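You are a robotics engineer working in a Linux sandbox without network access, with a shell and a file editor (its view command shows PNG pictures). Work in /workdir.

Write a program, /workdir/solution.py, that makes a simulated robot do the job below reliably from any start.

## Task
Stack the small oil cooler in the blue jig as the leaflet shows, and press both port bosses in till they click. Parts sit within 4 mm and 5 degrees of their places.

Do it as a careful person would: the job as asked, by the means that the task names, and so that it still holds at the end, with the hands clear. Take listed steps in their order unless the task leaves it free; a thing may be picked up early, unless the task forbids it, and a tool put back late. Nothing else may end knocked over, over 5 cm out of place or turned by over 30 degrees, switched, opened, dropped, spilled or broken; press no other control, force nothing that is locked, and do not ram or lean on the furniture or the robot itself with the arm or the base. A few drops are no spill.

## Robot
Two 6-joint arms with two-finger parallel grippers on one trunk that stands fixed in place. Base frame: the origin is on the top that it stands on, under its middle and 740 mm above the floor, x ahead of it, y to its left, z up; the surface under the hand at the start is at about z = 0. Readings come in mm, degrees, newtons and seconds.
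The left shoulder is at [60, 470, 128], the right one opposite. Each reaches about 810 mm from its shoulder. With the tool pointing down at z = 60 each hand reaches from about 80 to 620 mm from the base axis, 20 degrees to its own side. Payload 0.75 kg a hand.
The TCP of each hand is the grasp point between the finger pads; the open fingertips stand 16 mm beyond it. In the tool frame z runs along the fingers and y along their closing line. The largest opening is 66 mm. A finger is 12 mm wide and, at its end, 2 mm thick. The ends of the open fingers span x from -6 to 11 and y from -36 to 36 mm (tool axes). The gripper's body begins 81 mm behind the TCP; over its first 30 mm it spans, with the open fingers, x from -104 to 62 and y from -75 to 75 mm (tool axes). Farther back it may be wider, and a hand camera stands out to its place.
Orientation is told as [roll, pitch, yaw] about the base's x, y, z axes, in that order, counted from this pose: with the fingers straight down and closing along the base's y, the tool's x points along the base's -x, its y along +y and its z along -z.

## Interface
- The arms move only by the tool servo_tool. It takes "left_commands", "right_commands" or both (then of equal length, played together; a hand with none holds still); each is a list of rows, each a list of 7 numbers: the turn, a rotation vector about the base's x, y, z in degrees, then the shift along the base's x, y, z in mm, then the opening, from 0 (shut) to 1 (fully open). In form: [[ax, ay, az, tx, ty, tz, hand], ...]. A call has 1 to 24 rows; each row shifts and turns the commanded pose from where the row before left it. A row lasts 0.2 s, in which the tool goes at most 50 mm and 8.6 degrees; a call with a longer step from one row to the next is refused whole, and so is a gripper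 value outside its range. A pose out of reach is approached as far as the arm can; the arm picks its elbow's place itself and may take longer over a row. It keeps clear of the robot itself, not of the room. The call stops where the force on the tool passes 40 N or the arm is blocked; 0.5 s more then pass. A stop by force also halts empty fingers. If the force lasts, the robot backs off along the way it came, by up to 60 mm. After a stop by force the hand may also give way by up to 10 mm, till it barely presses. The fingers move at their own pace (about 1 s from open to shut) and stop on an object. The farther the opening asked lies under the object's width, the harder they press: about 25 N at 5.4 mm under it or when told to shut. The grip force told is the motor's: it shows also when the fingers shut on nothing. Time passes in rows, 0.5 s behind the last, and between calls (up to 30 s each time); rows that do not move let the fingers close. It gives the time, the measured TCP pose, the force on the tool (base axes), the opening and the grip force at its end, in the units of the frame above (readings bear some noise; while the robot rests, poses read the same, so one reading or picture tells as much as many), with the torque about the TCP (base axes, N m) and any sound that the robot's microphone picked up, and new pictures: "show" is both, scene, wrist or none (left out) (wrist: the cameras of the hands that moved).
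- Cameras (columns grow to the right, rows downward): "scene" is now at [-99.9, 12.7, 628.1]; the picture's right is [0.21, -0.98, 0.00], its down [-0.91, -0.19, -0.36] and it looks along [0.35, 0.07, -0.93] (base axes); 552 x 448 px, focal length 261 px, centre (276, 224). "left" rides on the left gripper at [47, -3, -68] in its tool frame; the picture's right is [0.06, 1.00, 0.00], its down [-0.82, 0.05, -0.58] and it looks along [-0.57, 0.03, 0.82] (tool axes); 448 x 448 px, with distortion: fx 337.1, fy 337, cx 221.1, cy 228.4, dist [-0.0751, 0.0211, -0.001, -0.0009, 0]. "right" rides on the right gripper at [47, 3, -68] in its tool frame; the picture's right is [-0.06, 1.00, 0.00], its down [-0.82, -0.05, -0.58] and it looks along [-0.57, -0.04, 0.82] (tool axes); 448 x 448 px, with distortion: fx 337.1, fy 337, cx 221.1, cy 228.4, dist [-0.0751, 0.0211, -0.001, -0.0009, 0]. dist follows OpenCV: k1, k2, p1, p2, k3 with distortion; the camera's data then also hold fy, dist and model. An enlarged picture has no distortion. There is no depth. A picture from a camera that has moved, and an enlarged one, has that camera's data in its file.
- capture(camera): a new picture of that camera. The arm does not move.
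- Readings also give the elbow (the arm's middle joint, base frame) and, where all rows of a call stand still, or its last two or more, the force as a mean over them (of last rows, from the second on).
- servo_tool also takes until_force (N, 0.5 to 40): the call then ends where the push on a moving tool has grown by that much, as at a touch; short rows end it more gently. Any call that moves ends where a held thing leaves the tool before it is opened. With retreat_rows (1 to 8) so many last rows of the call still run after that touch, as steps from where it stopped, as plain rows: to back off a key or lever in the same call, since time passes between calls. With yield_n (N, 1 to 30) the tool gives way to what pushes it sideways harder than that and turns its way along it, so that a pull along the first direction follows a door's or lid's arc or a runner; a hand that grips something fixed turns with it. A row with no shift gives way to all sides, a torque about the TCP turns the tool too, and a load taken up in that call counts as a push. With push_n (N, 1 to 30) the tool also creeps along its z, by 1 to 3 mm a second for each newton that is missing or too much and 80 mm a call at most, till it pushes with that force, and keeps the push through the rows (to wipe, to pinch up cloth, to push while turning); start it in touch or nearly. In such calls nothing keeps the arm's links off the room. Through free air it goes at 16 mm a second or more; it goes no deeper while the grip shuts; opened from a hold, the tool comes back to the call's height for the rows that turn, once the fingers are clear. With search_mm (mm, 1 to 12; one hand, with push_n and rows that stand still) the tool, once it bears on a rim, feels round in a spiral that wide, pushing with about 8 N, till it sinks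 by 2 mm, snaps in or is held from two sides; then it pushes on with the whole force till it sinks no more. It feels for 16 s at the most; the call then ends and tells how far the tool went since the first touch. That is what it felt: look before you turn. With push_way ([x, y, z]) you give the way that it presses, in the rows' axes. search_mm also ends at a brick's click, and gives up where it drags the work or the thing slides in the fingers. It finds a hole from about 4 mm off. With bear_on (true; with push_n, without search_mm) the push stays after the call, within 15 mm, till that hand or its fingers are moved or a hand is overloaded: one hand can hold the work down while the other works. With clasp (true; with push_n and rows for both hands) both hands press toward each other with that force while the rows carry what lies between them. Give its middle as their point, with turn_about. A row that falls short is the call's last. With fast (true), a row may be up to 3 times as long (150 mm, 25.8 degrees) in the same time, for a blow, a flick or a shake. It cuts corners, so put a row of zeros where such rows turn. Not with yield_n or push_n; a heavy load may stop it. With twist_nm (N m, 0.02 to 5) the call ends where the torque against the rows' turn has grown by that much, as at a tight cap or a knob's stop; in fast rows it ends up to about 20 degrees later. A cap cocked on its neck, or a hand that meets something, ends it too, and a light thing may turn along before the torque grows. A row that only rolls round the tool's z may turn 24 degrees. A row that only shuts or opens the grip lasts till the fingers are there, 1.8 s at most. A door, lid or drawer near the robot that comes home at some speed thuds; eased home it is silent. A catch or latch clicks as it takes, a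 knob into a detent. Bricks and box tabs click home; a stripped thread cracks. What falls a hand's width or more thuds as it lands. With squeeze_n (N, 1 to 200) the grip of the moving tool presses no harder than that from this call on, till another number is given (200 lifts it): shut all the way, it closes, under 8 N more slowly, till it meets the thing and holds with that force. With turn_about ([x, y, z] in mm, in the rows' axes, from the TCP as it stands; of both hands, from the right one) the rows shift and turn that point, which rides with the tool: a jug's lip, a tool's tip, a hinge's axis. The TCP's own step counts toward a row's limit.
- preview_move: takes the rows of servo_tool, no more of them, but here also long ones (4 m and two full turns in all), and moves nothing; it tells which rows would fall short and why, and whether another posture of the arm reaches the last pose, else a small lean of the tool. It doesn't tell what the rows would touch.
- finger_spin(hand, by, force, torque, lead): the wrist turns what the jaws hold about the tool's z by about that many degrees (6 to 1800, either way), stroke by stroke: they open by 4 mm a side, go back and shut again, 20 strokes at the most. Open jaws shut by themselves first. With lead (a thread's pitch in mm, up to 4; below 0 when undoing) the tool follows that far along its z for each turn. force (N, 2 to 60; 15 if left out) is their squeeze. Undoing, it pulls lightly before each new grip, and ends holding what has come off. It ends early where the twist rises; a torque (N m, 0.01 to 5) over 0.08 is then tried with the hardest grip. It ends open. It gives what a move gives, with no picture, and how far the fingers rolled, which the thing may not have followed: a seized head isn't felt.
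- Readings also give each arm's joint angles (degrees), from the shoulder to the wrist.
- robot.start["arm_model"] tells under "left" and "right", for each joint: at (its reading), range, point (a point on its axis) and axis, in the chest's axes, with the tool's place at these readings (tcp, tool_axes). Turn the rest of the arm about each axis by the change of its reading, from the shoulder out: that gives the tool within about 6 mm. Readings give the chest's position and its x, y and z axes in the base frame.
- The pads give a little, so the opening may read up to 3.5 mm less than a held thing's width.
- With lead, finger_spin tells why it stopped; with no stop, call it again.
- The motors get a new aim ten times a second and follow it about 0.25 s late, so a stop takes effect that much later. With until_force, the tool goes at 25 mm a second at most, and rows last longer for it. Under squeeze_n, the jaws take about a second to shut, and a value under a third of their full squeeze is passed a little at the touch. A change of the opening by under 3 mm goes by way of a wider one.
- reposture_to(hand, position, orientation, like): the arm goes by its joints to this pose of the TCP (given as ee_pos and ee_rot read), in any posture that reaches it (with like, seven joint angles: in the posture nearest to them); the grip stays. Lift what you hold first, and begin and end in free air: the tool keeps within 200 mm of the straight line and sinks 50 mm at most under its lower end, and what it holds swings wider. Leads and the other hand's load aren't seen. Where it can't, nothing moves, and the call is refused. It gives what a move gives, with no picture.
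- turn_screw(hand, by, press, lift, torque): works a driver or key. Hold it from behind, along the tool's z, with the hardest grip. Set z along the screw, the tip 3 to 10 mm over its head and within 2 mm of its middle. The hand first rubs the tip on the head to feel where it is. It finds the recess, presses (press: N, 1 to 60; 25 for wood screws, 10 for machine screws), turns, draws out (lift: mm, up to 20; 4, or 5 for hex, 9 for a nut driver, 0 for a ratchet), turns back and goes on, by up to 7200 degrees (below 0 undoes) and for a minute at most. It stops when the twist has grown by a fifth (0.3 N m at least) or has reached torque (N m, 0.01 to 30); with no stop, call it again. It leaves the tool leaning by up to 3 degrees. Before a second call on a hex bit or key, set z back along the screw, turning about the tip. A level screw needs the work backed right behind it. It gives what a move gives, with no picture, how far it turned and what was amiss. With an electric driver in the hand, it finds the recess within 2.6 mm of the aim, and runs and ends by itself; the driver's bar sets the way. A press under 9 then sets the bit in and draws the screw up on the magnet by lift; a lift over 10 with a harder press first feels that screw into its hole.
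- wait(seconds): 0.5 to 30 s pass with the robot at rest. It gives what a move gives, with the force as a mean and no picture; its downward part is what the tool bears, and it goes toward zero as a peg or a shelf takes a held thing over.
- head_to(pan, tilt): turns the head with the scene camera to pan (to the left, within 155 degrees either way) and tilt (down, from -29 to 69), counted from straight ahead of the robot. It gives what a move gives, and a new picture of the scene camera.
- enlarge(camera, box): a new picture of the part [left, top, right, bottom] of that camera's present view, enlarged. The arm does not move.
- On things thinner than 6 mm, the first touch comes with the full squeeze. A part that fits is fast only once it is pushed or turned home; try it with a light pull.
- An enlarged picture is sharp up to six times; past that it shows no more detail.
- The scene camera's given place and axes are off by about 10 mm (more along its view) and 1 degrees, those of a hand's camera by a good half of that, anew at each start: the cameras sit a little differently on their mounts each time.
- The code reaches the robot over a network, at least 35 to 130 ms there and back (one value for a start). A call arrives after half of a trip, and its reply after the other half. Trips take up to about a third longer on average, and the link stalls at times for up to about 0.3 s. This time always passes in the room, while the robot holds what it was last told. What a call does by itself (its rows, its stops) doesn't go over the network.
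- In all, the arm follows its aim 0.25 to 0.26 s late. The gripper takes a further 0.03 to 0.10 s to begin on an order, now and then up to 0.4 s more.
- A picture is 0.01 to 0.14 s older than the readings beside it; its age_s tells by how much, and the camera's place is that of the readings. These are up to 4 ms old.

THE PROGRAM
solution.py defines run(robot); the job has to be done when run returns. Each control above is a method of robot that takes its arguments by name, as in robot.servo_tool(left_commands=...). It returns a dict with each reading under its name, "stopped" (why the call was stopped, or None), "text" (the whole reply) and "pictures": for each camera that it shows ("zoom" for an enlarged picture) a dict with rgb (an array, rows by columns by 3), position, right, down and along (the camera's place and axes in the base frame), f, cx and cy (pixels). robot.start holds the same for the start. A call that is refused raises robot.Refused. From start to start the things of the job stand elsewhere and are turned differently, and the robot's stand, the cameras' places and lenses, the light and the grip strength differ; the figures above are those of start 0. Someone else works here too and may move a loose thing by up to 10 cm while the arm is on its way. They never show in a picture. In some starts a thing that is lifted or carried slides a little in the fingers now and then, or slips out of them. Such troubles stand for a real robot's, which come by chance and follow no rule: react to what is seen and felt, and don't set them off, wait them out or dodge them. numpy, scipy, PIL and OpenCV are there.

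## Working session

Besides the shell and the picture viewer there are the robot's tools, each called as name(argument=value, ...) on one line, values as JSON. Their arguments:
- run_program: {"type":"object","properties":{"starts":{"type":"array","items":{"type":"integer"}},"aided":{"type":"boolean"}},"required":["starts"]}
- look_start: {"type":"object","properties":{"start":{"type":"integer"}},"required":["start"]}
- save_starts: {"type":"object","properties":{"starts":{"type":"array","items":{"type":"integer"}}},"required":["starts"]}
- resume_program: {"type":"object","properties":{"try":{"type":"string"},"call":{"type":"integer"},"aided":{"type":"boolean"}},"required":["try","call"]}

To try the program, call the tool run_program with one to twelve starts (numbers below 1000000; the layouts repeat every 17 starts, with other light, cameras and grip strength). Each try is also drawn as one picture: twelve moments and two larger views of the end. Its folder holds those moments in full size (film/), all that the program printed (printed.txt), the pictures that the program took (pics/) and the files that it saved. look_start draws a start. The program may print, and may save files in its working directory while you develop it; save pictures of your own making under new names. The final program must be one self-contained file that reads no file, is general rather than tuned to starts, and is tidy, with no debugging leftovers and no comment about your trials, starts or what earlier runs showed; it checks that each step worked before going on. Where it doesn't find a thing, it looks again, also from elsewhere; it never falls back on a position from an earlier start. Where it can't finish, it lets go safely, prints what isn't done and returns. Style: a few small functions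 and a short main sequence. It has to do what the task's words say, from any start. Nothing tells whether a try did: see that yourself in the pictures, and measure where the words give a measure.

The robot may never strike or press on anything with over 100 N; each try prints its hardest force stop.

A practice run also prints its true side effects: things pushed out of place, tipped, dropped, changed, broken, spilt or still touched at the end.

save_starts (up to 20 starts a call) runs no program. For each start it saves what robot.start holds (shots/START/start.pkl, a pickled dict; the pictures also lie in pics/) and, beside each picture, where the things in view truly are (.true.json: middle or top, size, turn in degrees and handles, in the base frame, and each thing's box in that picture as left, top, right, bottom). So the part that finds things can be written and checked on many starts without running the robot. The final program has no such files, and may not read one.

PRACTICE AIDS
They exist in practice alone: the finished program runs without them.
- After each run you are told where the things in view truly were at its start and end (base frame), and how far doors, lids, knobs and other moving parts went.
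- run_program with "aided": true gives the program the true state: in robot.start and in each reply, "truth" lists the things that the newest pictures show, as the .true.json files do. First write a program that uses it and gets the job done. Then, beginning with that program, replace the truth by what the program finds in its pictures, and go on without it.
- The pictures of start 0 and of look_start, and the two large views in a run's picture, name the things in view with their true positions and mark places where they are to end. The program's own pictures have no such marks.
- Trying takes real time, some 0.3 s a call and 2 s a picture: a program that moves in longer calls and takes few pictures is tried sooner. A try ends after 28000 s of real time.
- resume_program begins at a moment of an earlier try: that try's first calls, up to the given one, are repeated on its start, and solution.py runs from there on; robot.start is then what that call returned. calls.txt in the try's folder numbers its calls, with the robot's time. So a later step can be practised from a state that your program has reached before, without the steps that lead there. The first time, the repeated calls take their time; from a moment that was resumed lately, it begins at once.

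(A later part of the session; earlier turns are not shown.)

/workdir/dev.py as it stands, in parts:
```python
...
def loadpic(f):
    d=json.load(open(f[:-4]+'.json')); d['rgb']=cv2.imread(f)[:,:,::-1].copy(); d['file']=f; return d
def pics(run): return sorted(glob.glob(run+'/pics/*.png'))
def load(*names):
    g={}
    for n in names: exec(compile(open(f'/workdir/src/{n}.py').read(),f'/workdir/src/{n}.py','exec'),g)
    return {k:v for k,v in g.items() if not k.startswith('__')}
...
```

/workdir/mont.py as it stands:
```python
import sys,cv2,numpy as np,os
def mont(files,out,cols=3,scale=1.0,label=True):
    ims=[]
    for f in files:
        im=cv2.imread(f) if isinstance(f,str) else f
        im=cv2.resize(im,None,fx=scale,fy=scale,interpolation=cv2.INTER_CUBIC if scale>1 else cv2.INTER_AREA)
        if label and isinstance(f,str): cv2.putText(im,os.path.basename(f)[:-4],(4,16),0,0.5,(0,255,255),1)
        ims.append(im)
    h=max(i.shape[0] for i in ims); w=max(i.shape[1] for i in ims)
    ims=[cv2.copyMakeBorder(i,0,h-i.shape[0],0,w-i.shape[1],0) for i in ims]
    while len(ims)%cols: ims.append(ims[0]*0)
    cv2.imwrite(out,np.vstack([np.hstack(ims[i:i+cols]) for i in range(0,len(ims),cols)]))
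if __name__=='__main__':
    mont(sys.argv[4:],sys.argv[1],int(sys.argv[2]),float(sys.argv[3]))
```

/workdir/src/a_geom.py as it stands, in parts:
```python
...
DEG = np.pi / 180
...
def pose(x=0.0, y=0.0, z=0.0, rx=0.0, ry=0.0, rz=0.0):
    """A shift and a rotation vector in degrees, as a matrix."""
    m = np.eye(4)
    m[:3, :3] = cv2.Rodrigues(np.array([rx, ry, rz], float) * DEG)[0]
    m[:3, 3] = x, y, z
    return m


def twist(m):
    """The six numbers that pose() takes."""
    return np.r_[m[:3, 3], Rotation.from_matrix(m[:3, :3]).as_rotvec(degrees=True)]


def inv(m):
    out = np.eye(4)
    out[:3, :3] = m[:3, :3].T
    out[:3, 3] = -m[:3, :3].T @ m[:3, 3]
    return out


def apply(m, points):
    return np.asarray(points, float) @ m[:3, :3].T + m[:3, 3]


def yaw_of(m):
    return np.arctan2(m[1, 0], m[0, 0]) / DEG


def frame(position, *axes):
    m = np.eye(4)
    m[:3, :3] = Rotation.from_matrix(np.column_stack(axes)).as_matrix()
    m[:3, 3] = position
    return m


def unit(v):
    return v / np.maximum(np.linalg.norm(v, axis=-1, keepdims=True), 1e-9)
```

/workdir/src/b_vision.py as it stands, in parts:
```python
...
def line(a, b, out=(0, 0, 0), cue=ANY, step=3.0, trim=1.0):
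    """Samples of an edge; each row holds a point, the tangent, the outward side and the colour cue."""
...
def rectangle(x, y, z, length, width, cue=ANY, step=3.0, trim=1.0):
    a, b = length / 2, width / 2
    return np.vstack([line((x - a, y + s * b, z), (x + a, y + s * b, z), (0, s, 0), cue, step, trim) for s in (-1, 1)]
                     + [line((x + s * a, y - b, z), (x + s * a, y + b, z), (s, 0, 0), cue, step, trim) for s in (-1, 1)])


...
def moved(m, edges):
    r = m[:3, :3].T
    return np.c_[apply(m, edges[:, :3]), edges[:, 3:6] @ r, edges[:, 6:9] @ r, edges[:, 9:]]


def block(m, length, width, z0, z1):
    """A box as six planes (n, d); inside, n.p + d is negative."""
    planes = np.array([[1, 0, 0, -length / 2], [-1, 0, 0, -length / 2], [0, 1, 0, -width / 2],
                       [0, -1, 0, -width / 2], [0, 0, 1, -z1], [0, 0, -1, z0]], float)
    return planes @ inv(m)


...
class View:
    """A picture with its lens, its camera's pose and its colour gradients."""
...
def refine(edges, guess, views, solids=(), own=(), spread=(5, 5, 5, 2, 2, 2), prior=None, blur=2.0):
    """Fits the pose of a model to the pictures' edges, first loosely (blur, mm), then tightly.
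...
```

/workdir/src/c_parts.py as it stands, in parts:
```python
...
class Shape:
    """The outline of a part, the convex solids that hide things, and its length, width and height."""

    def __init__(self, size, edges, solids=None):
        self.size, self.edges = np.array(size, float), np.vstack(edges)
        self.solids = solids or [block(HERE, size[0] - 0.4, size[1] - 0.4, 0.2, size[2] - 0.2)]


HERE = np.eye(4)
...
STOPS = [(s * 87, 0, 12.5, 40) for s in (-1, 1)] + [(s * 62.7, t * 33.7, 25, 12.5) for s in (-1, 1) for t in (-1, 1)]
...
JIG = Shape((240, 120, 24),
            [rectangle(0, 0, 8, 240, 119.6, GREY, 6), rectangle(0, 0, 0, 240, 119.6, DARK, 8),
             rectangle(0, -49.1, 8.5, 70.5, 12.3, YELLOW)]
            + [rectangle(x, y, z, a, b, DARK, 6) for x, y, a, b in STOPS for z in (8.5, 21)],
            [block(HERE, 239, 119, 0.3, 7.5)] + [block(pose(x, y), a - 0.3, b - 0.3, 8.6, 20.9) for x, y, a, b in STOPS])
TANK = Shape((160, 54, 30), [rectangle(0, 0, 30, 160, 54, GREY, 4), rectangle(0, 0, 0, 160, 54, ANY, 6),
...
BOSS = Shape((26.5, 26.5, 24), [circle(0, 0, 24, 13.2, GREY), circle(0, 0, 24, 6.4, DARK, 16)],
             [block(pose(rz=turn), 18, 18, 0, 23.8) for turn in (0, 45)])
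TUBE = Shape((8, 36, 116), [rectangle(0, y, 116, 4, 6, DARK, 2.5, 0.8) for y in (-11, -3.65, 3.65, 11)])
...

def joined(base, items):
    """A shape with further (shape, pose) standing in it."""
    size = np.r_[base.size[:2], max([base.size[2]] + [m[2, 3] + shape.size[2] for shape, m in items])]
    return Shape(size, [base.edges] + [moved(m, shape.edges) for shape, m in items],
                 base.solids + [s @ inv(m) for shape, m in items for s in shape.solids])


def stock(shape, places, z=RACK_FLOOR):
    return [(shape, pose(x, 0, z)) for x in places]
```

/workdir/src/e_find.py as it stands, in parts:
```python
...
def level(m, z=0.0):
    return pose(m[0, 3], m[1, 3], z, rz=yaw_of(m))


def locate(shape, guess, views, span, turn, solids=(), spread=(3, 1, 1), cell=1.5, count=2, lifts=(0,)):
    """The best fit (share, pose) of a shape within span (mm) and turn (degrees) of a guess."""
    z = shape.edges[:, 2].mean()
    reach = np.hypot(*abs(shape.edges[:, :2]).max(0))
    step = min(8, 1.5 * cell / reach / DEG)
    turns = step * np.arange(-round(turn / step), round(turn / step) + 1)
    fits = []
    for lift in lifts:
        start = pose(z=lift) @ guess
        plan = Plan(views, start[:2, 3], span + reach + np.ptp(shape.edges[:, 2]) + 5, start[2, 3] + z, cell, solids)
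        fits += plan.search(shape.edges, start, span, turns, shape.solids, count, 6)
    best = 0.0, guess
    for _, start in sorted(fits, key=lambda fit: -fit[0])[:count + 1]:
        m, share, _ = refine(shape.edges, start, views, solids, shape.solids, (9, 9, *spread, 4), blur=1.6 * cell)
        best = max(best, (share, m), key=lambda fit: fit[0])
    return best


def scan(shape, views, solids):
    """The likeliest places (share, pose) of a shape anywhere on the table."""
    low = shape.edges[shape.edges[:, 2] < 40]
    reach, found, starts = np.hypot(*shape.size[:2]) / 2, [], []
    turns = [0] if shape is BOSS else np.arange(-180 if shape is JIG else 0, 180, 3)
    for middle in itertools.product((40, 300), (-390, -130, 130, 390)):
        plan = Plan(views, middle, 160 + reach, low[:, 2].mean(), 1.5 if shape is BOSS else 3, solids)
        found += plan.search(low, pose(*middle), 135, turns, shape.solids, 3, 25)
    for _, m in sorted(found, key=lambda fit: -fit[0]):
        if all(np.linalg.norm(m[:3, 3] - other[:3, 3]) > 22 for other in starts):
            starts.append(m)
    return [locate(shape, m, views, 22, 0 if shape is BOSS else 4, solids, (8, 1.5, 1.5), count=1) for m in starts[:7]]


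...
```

View /workdir/tmp/a.png

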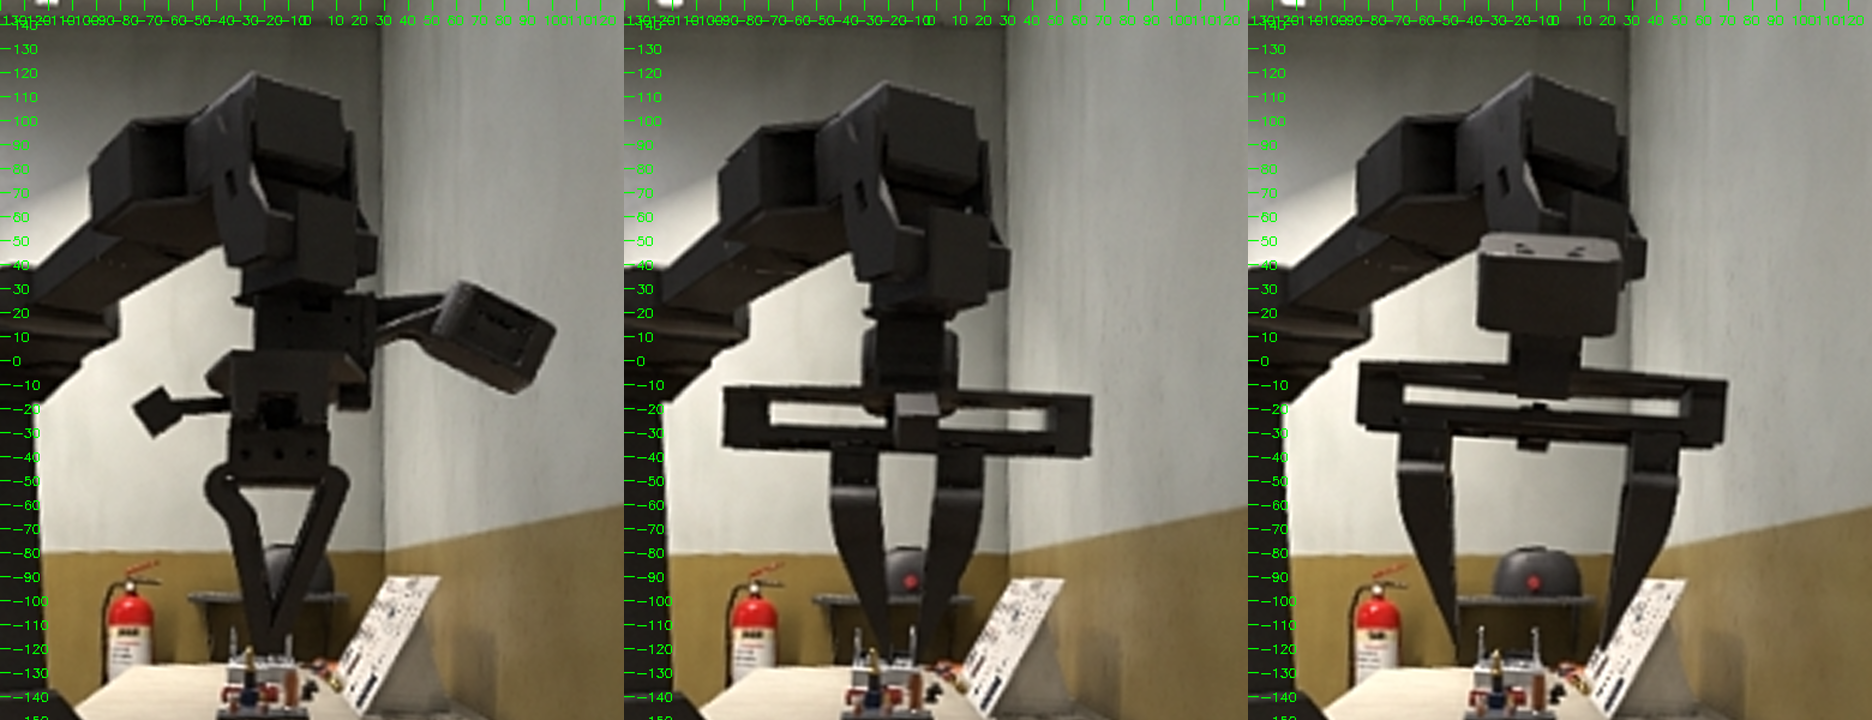

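```bash
cd /workdir; cat > src/d_arm.py <<'EOF'


# ---------------------------------------------------------------- an arm with soft, sticky joints

JOINTS = [0, 1, 3, 4, 5, 6]
FULL_GAP = 66.0
DOWN = np.diag([-1.0, 1, -1, 1])
BAND = np.array([0.13, 1.05, 0.35, 0.14, 0.22, 0.17])       # degrees that friction holds each joint back
SCATTER = np.array([0.04, 0.1, 0.1, 0.07, 0.1, 0.1])        # degrees by which a small step of each joint may miss


class Trouble(Exception):
    """A step that did not work out."""


def between(a, b, share):
    """The pose part of the way from a to b, on a straight line."""
    step = share * offset(a, b)
    m = pose(0, 0, 0, *step[3:]) @ a
    m[:3, 3] = a[:3, 3] + step[:3]
    return m


def offset(a, b):
    """The shift and the turn, in the base's axes, that take pose a to pose b."""
    return np.r_[b[:3, 3] - a[:3, 3], twist(b @ inv(a))[3:]]


class Arm:
    """Moves the true tool, which lies off the read one by a shift and by a bias of the wrist's joints."""

    def __init__(self, robot, side):
        self.robot, self.side = robot, side
        model = robot.start["arm_model"][side]
        chest = frame(robot.start["chest position"], *robot.start["chest axes"])
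        self.zero, self.limits = np.array(model["at"])[JOINTS], np.array(model["range"])[JOINTS].T
        self.points = apply(chest, model["point"])[JOINTS]
        self.axes = unit(np.array(model["axis"])[JOINTS] @ chest[:3, :3].T)
        self.home = chest @ frame(model["tcp"], *model["tool_axes"])
        self.shift, self.bias, self.opening, self.sounds = np.zeros(3), np.zeros(6), FULL_GAP, ""
        self.friction = np.c_[np.zeros(6), BAND]
        self.doubt = np.array([np.diag([0.3, 0.12 * band]) ** 2 for band in BAND])
        self.note(robot.start)
        self.aim = self.forward(self.joints)[0]

    def forward(self, joints):
        """The read pose of the tool, and its shift and turn per degree of each joint."""
        m, axes, points = np.eye(4), [], []
        for axis, point, angle in zip(self.axes, self.points, joints - self.zero):
            axes.append(m[:3, :3] @ axis)
            points.append(apply(m, point))
            turn = pose(0, 0, 0, *(angle * axis))
            turn[:3, 3] = point - turn[:3, :3] @ point
            m = m @ turn
        m = m @ self.home
        return m, np.vstack([np.cross(axes, m[:3, 3] - points).T * DEG, np.transpose(axes)])

    def inverse(self, target, joints):
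        for _ in range(20):
            m, jacobian = self.forward(joints)
            step = np.linalg.solve(jacobian, offset(m, target))
            joints = joints + step * min(1, 25 / max(abs(step).max(), 1e-9))
            if abs(step).max() < 0.02:
                return joints
        raise Trouble(f"the {self.side} arm does not reach")

    def tool_at(self, joints):
        return pose(*self.shift) @ self.forward(joints + self.bias)[0]

    def joints_for(self, target, near=None):
        """The read joint angles that put the true tool at a pose, with the elbow up."""
        if near is None:
            wrist = apply(target, (0, 0, -200)) - self.points[0]
            waist = -np.arctan2(wrist[1], wrist[0]) / DEG
            near = np.array([waist, 0, 80, 0, 90, (waist + yaw_of(target @ DOWN) + 180) % 360 - 180])
        return self.inverse(pose(*-self.shift) @ target, near + self.bias) - self.bias

    @property
    def tool(self):
        return self.tool_at(self.joints)

    def correct(self, seen, truth):
        """Learns that something fixed to the hand, or seen by it, is at truth and not at seen."""
        wanted = truth @ inv(seen) @ self.tool
        for _ in range(3):
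            m, jacobian = self.forward(self.joints + self.bias)
            self.bias = self.bias + np.r_[0, 0, 0, np.linalg.solve(jacobian[3:, 3:], offset(m, wanted)[3:])]
        self.shift = self.shift + offset(self.tool, wanted)[:3]

    def note(self, reply):
        read = pose(*reply[self.side + "_ee_pos"])
        read[:3, :3] = Rotation.from_euler("xyz", reply[self.side + "_ee_rot"], degrees=True).as_matrix()
        self.reply, self.gap = reply, reply[self.side + "_finger_gap"]
        self.joints = self.inverse(read @ DOWN, np.array(reply[self.side + "_joint angles"])[JOINTS])

    def row(self, step):
        return [*map(float, np.roll(step, 3)), float(self.opening / FULL_GAP)]

    def play(self, aims, **options):
        """Sends the motors through these aims; tells whether they ran to the end."""
        rows = []
        for aim in aims:
            step = offset(self.aim, aim)
            parts = int(max(np.linalg.norm(step[:3]) / 49, np.linalg.norm(step[3:]) / 8.5)) + 1
            rows += [self.row(step / parts)] * parts
            self.aim = aim
        for i in range(0, len(rows), 24):
            self.note(self.robot.servo_tool(**{self.side + "_commands": rows[i:i + 24]}, **options))
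            if self.reply["stopped"]:
                self.aim = self.forward(self.joints)[0]
                self.doubt[:, 0, 0] += 0.5
                return False
        return True

    def drive(self, track, free=True, **options):
        """Runs through joint angles, each joint led by its friction, and takes most of the lead off at the end."""
        sag, band = self.friction.T
        before, aims, way, travel = self.joints, [], np.zeros(6), 0
        for joints in track:
            step = joints - before
            turned = np.where(abs(step) > 0.004, np.sign(step), way)
            if not aims and turned[:3].any():
                aims.append(before + sag + band * turned)
            way, before, travel = turned, joints, travel + abs(step).max()
            aims.append(joints + sag + band * way)
        aims += [aims[-1], before + sag + 0.4 * band * way]
        done = self.play([self.forward(aim)[0] for aim in aims], **options)
        if done and free:
            self.learn(before - self.joints, way, travel)
        return done

    def learn(self, lag, way, travel):
        """Updates each moved joint's sag and friction from how far it fell short."""
        self.doubt[:, 0, 0] += (SCATTER * min(0.8 + 0.1 * travel, 4)) ** 2
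        for j in np.flatnonzero(way):
            row = np.array([1, way[j]])
            gain = self.doubt[j] @ row / (row @ self.doubt[j] @ row + SCATTER[j] ** 2)
            self.friction[j] += gain * np.clip(lag[j], -1, 1)
            self.doubt[j] += np.diag([0, (0.01 * BAND[j]) ** 2]) - np.outer(gain, row @ self.doubt[j])

    def straight(self, target, speed, joints=None):
        """The joint angles, a row apart, along a straight line to a true pose; speed is in mm/s."""
        track = [self.joints if joints is None else joints]
        start = self.tool_at(track[0])
        step = offset(start, target)
        rows = int(5 * max(np.linalg.norm(step[:3]), 5 * np.linalg.norm(step[3:])) / speed) + 1
        for share in np.linspace(0, 1, rows + 1)[1:]:
            track.append(self.joints_for(between(start, target, share), track[-1]))
        return track[1:]

    def follow(self, track, **options):
        """Drives along a track, easing into its end."""
        last = track[-1] - (track[-2] if len(track) > 1 else self.joints)
        if abs(last).max() > 0.7:
            track = track[:-1] + [track[-1] - share * last for share in (0.35, 0.1, 0)]
        return self.drive(track, **options)

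    def move(self, target, speed=120, **options):
        return self.follow(self.straight(target, speed), **options)

    def settle(self, target, point=(0, 0, 0), allowed=(0.6, 0.6, 1.5, 0.7, 0.7, 0.7), tries=6):
        """Nudges the fewest joints till a point of the tool is within the allowed shift and turn of its place."""
        for _ in range(tries):
            tool, jacobian = self.tool, self.forward(self.joints + self.bias)[1]
            error = offset(tool @ pose(*point), target @ pose(*point)) / allowed
            if abs(error).max() < 1:
                return
            jacobian[:3] += np.cross(jacobian[3:].T * DEG, tool[:3, :3] @ point).T
            jacobian /= np.array(allowed)[:, None]
            steps = [used * (np.linalg.pinv(jacobian * used) @ error) for used in itertools.product((0, 1), repeat=6)]
            self.drive([self.joints + min(steps, key=lambda step: np.sum((error - jacobian @ step) ** 2)
                                          + np.sum((jacobian * SCATTER * (step != 0)) ** 2))])

    def grip(self, opening):
        self.opening = opening
        self.play([self.aim])
EOF
cat > src/f_hand.py <<'EOF'


# ---------------------------------------------------------------- a hand with its camera

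TIP = np.array([3.0, 0, 16])


def finger_edges(gap):
    """The fingers' outline as their camera sees it, in the tool's axes."""
    edges = []
    for s in (-1, 1):
        near, outer, far = np.array([(8, s * gap / 2, 16), (8, s * (gap / 2 + 1.5), 16), (-1.9, s * gap / 2, 16)])
        edges += [line(outer, outer + (5.15, s * 11.7, -26), (0, s, 1), DARK, 1.5),
                  line(far, far + (-9.45, s * 2.65, -26), (-1, 0, 0), DARK, 1.5), line(near, far, (0, 0, 1), DARK, 1)]
    return np.vstack(edges)


def finger_solids(gap):
    return [np.array([[0, 0, 1, -16.5], [0, 0, -1, -70], [1, 0, 0.3, -13.3], [-1, 0, 0.4, -8.9],
                      [0, -s, 0, gap / 2 - 0.3], [0, s, 0.5, -gap / 2 - 10]]) for s in (-1, 1)]


def cloud(xs, ys, zs):
    return np.array(list(itertools.product(xs, ys, zs)), float)


def hand_points(gap):
    """Points on the gripper's outside: fingers, rail, camera, the housing opposite it, and the wrist."""
    g = gap / 2
    return np.vstack([cloud((-2, 8), (-g - 2, g + 2), [16]), cloud((-12, 14), (-g - 14, -g, g, g + 14), [-10]),
                      cloud((-30, 0, 30), (-g - 23, -g, g, g + 23), (-35, -55)),
                      cloud((-20, 20), np.linspace(-76, 76, 7), (-68, -100)), cloud((40, 62), (-9, 9), (-72, -95)),
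                      cloud((-50, -80, -108), (-23, 23), (-85, -135)), cloud((-35, 35), (-35, 35), (-120, -170, -230))])


class Hand(Arm):
    """An arm with its camera's pose in the tool (eye) and the thing that it holds, at the pose hold in the tool."""

    def __init__(self, robot, side):
        super().__init__(robot, side)
        self.eye = inv(self.tool) @ View(robot.start["pictures"][side]).camera
        self.thing, self.hold, self.place, self.fixes = None, None, None, {}

    def view(self):
        return View(self.robot.capture(camera=self.side)["pictures"][self.side], self.tool @ self.eye)

    def fingers(self):
        return [s @ inv(self.tool) for s in finger_solids(self.gap + (2 if self.thing else 0))]

    def find_fingers(self):
        """Measures where the camera sits on the gripper, from the open fingers in its picture."""
        view, edges = self.view(), finger_edges(self.gap)
        view.camera = self.eye
        fits = [refine(edges, pose(*start), [view], spread=(8, 8, 8, 0.3, 0.3, 0.3), prior=HERE, blur=3)
                for start in cloud((-6, 0, 6), (-6, 0, 6), (-6, 6))]
        m, share, _ = max(fits, key=lambda fit: fit[1])
        if share > 0.75:
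            self.eye = inv(m) @ self.eye
        return share > 0.75

    def work_at(self, place):
        """Takes up the corrections that were last found at this place."""
        self.fixes[self.place] = self.shift, self.bias
        self.place = place
        self.shift, self.bias = self.fixes.get(place, (self.shift, self.bias))

    def outside(self):
        """Points on the gripper and on what it holds, in the tool's axes."""
        if not self.thing:
            return hand_points(self.opening)
        return np.vstack([hand_points(self.gap), apply(self.hold, self.thing.shape.corners)])
EOF
python3 - <<'EOF'
s=open('/workdir/src/c_parts.py').read()
s=s.replace('''        self.solids = solids or [block(HERE, size[0] - 0.4, size[1] - 0.4, 0.2, size[2] - 0.2)]
''','''        self.solids = solids or [block(HERE, size[0] - 0.4, size[1] - 0.4, 0.2, size[2] - 0.2)]
        self.corners = np.array(list(itertools.product((-0.5, 0, 0.5), (-0.5, 0.5), (0, 0.5, 1)))) * size
''')
s=s.replace('''

def joined''','''LEAN = pose(rx=-30)
LEAFLET = Shape((420, 160, 257), [moved(pose(y=-80) @ LEAN @ pose(z=148.5, rx=90), rectangle(0, 0, 0, 420, 297, LIGHT, 6))],
                [block(pose(y=-80) @ LEAN @ pose(y=20.5), 419, 40, 1, 296)])


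def joined''')
open('/workdir/src/c_parts.py','w').write(s)
EOF
cat > tmp/sv.py <<'EOF'
import sys,time; sys.path.insert(0,'/workdir')
from dev import *
globals().update(load('a_geom','b_vision','c_parts','e_find'))
from mont import mont
res=pickle.load(open('tmp/sv.pkl','rb'))
for run in sorted(glob.glob('runs/00[67]_*'),key=lambda r:int(r.split('start')[1])):
    n=int(run.split('start')[1]); t=time.time()
    vs=[View(loadpic(f)) for f in pics(run) if 'zoom' in f or '002_scene' in f][::-1]
    m,sh,sd=refine(JIG.edges,res[n]['jig'],vs,own=JIG.solids,spread=(20,20,20,1.5,1.5,5))
    C=level(m)@inv(m)
    for v in vs: v.camera=C@v.camera
    f=scan(LEAFLET,vs,[])
    s,m=max(f,key=lambda a:a[0])
    print(n,round(time.time()-t),twist(C)[3:5],sd[2:5],[round((C@m)[2,3]) for k,m in res[n].items()],np.sort([a for a,b in f])[::-1][:3],twist(m@pose(y=-80)).round(),flush=True)
EOF
python3 tmp/sv.py
```

```text
0 2 [0.77 0.87] [0.87 0.32 0.41] [4, 2, -1, 3, 0, 1, 0, -1] [0.43 0.33 0.33] [428. 371.  18.  -6.   1.  81.]
1 2 [-0.69  0.16] [0.87 0.33 0.42] [-5, 0, 0, -6, 1, 0, 0, -2] [0.7  0.5  0.43] [452. 175.  -0.   1.  -2.  82.]
2 2 [-0.5   0.26] [0.83 0.36 0.4 ] [-9, -11, 3, 0, 0, 0, 0, -3] [0.74 0.48 0.36] [417. 170.  -2.   2.  -2.  79.]
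3 2 [0.05 0.13] [0.93 0.34 0.43] [3, 4, 19, 19, 6, 0, 0, -2] [0.34 0.31 0.3 ] [ 460. -233.   -2.    1.    1.  110.]
4 2 [-0.85 -0.1 ] [0.85 0.35 0.39] [-5, 2, -10, -1, -2, 0, -5, -1] [0.61 0.32 0.31] [ 293. -263.    1.   -0.   -0.   87.]
5 2 [-1.13  0.25] [0.9  0.33 0.42] [10, 8, 3, 6, 5, 0, 0, 17] [0.66 0.38 0.31] [484. 184.  -2.   2.  -2.  81.]
6 2 [-0.19  0.19] [0.86 0.37 0.4 ] [-2, -4, 5, 1, 1, 0, -1, -2] [0.68 0.4  0.39] [408. 188.  -0.   2.  -2.  83.]
7 2 [-0.11  0.15] [0.94 0.35 0.41] [5, 13, 1, 5, 14, 0, -2, 1] [0.4  0.31 0.3 ] [401. 423.   6.  -3.   1.  85.]
8 2 [0.14 1.86] [0.84 0.33 0.4 ] [-6, 0, 2, -4, 4, 0, -1, -3] [0.53 0.42 0.41] [492. 113.  -0.   1.  -1.  76.]
9 2 [0.58 2.23] [0.85 0.32 0.41] [0, -14, -1, -16, 3, 0, 1, 0] [0.56 0.38 0.37] [476. 181.  -1.   2.  -2.  83.]
10 2 [0.07 1.04] [0.8  0.37 0.43] [-5, -6, 1, -6, -1, 0, -1, -2] [0.63 0.52 0.47] [335. 403.  -4.   2.  -3.  88.]
11 2 [-0.82  0.2 ] [0.85 0.38 0.44] [0, -1, -7, -7, 0, 0, 0, -2] [0.7  0.65 0.46] [422.  87.   1.  -0.   1.  73.]
12 2 [-0.18  0.18] [0.87 0.34 0.43] [1, 5, 2, -1, 0, 4, -1, 0] [0.55 0.49 0.42] [462. 234.  -3.   3.  -2.  83.]
13 2 [-0.78  0.66] [0.9  0.38 0.42] [10, 13, 1, 2, 2, 0, -1, -4] [0.47 0.43 0.36] [385. 348.   4.  -2.   1.  85.]
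14 2 [0.15 1.62] [0.86 0.33 0.33] [-8, -4, -3, -1, -5, 0, -4, -2] [0.57 0.35 0.34] [486.  86.   0.   1.  -1.  73.]
15 2 [ 0.31 -0.04] [0.95 0.34 0.44] [20, 7, 21, 4, 0, 6, 1, -3] [0.69 0.42 0.37] [448. 154.  -0.   1.  -1.  82.]
16 2 [-0.38  0.82] [0.97 0.34 0.39] [5, 1, -4, 1, 5, 0, -1, 0] [0.68 0.45 0.3 ] [454. 122.  -0.   0.  -0.  77.]
```

```bash
cd /workdir; python3 - <<'EOF'
s=open('/workdir/src/c_parts.py').read()
s=s.replace('''    """The outline of a part, the convex solids that hide things, and its length, width and height."""

    def __init__(self, size, edges, solids=None):
        self.size, self.edges = np.array(size, float), np.vstack(edges)
''','''    """A part's length, width and height, its outline, the solids that hide things, and the turn that repeats it."""

    def __init__(self, size, edges, solids=None, repeat=180):
        self.size, self.edges, self.repeat = np.array(size, float), np.vstack(edges), repeat
''')
s=s.replace("8.6, 20.9) for x, y, a, b in STOPS])","8.6, 20.9) for x, y, a, b in STOPS],\n            360)")
s=s.replace("for turn in (0, 45)])","for turn in (0, 45)], 0)")
s=s.replace("419, 40, 1, 296)])","419, 40, 1, 296)], 360)")
s=s.replace("for s in shape.solids])\n\n\ndef stock","for s in shape.solids], base.repeat)\n\n\ndef stock")
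open('/workdir/src/c_parts.py','w').write(s)
s=open('/workdir/src/e_find.py').read()
s=s.replace("turns = [0] if shape is BOSS else np.arange(-180 if shape is JIG else 0, 180, 3)","turns = np.arange(0, shape.repeat + 1, 3)")
s=s.replace("0 if shape is BOSS else 4","min(4, shape.repeat)").replace("1.5 if shape is BOSS else 3","3 if reach > 50 else 1.5")
s=s.replace("(40, 300), (-390","(40, 300, 560) if shape is LEAFLET else (40, 300), (-390")
open('/workdir/src/e_find.py','w').write(s)
EOF
python3 tmp/sv.py | cut -c1-6,65-
```

```text
0 2 [09 0.65 0.59] [740. 211.   1.   0.  -0. 128.]
1 2 [-0.7  0.52 0.43] [452. 175.  -0.   1.  -2.  82.]
2 2 [-[0.74 0.48 0.35] [417. 170.  -2.   2.  -2.  79.]
3 2 [034 0.31 0.3 ] [ 460. -233.   -2.    1.    1.  110.]
4 2 [-1] [0.8  0.61 0.41] [ 717. -284.    1.   -0.    0.   40.]
5 2 [-.55 0.38 0.38] [486. 185.  -0.   1.  -1.  84.]
6 2 [-[0.68 0.4  0.39] [408. 188.  -0.   2.  -2.  83.]
7 3 [-0.56 0.31 0.3 ] [669.  95.  -0.  -0.   0.  76.]
8 2 [0.95 0.58 0.41] [701.  -7.   0.   0.  -0. 110.]
9 2 [00.56 0.38 0.37] [476. 181.  -1.   2.  -2.  83.]
10 2 [ [0.79 0.76 0.44] [692. 279.  -0.   0.  -1. 133.]
11 2 [ [0.7  0.45 0.45] [422.  87.   1.  -0.   1.  73.]
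12 2 [0.55 0.49 0.42] [462. 234.  -3.   3.  -2.  83.]
13 3 [ [0.47 0.44 0.43] [385. 348.   4.  -2.   1.  85.]
14 2 [] [0.57 0.56 0.35] [486.  86.   0.   1.  -1.  73.]
15 2 [[0.69 0.41 0.37] [448. 154.  -0.   1.  -1.  82.]
16 2 [0.68 0.49 0.45] [454. 122.  -0.   0.  -0.  77.]
```

```bash
cd /workdir; python3 - <<'EOF'
s=open('/workdir/src/c_parts.py').read()
s=s.replace("the solids that hide things, and the turn that repeats it","the solids that hide things, and the turns to look for")
s=s.replace("repeat=180):\n        self.size, self.edges, self.repeat = np.array(size, float), np.vstack(edges), repeat","turns=range(0, 180, 3)):\n        self.size, self.edges, self.turns = np.array(size, float), np.vstack(edges), turns")
s=s.replace("            360)","            range(0, 360, 3))").replace("(0, 45)], 0)","(0, 45)], [0])").replace("296)], 360)","296)], range(-130, -50, 2))").replace("base.repeat","base.turns")
open('/workdir/src/c_parts.py','w').write(s)
s=open('/workdir/src/e_find.py').read()
s=s.replace("    turns = np.arange(0, shape.repeat + 1, 3)\n","").replace("135, turns, shape","135, shape.turns, shape").replace("min(4, shape.repeat)","4")
s=s.replace("(40, 300, 560) if shape is LEAFLET else (40, 300)","(300, 560) if shape is LEAFLET else (40, 300)")
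s=s.replace("turns = step * np.arange(-round(turn / step), round(turn / step) + 1)","turns = step * np.arange(-round(turn / step), round(turn / step) + 1) if len(shape.turns) > 1 else [0]")
open('/workdir/src/e_find.py','w').write(s)
EOF
python3 tmp/sv.py | sed 's/.*\] \[\(0\.[0-9 .]*\] \[.*\)$/\1/'
```

```text
0.93 0.72 0.56] [405.  85.   9.  -1.   1. -87.]
0.94 0.94 0.44] [383.   2.  10.  -1.   1. -93.]
0.94 0.94 0.63] [334.  -3.  11.  -1.   2. -83.]
0.84 0.69 0.47] [ 377. -110.    4.   -2.   -1.  -93.]
0.94 0.72 0.72] [ 309. -139.   11.   -1.    1.  -79.]
0.93 0.93 0.6 ] [411.  11.  11.  -1.   1. -91.]
0.93 0.93 0.61] [338.  14.  10.  -2.   1. -93.]
0.94 0.63 0.46] [381. 112.   9.  -2.   1. -83.]
0.94 0.94 0.85] [418. -55.   4.  -0.   0. -92.]
0.93 0.65 0.65] [394.   7.   7.  -0.   1. -90.]
0.94 0.76 0.74] [312.  98.   9.  -2.   1. -83.]
0.94 0.76 0.7 ] [336. -80.  10.  -1.   2. -84.]
0.94 0.94 0.56] [354.  50.  11.  -1.   2. -76.]
0.93 0.86 0.65] [347.  45.   9.  -2.   1. -94.]
0.83 0.79 0.67] [418. -77.   4.  -2.  -2. -95.]
0.94 0.94 0.42] [389. -21.  10.  -1.   2. -87.]
0.93 0.93 0.79] [382. -50.  11.  -1.   2. -84.]
```

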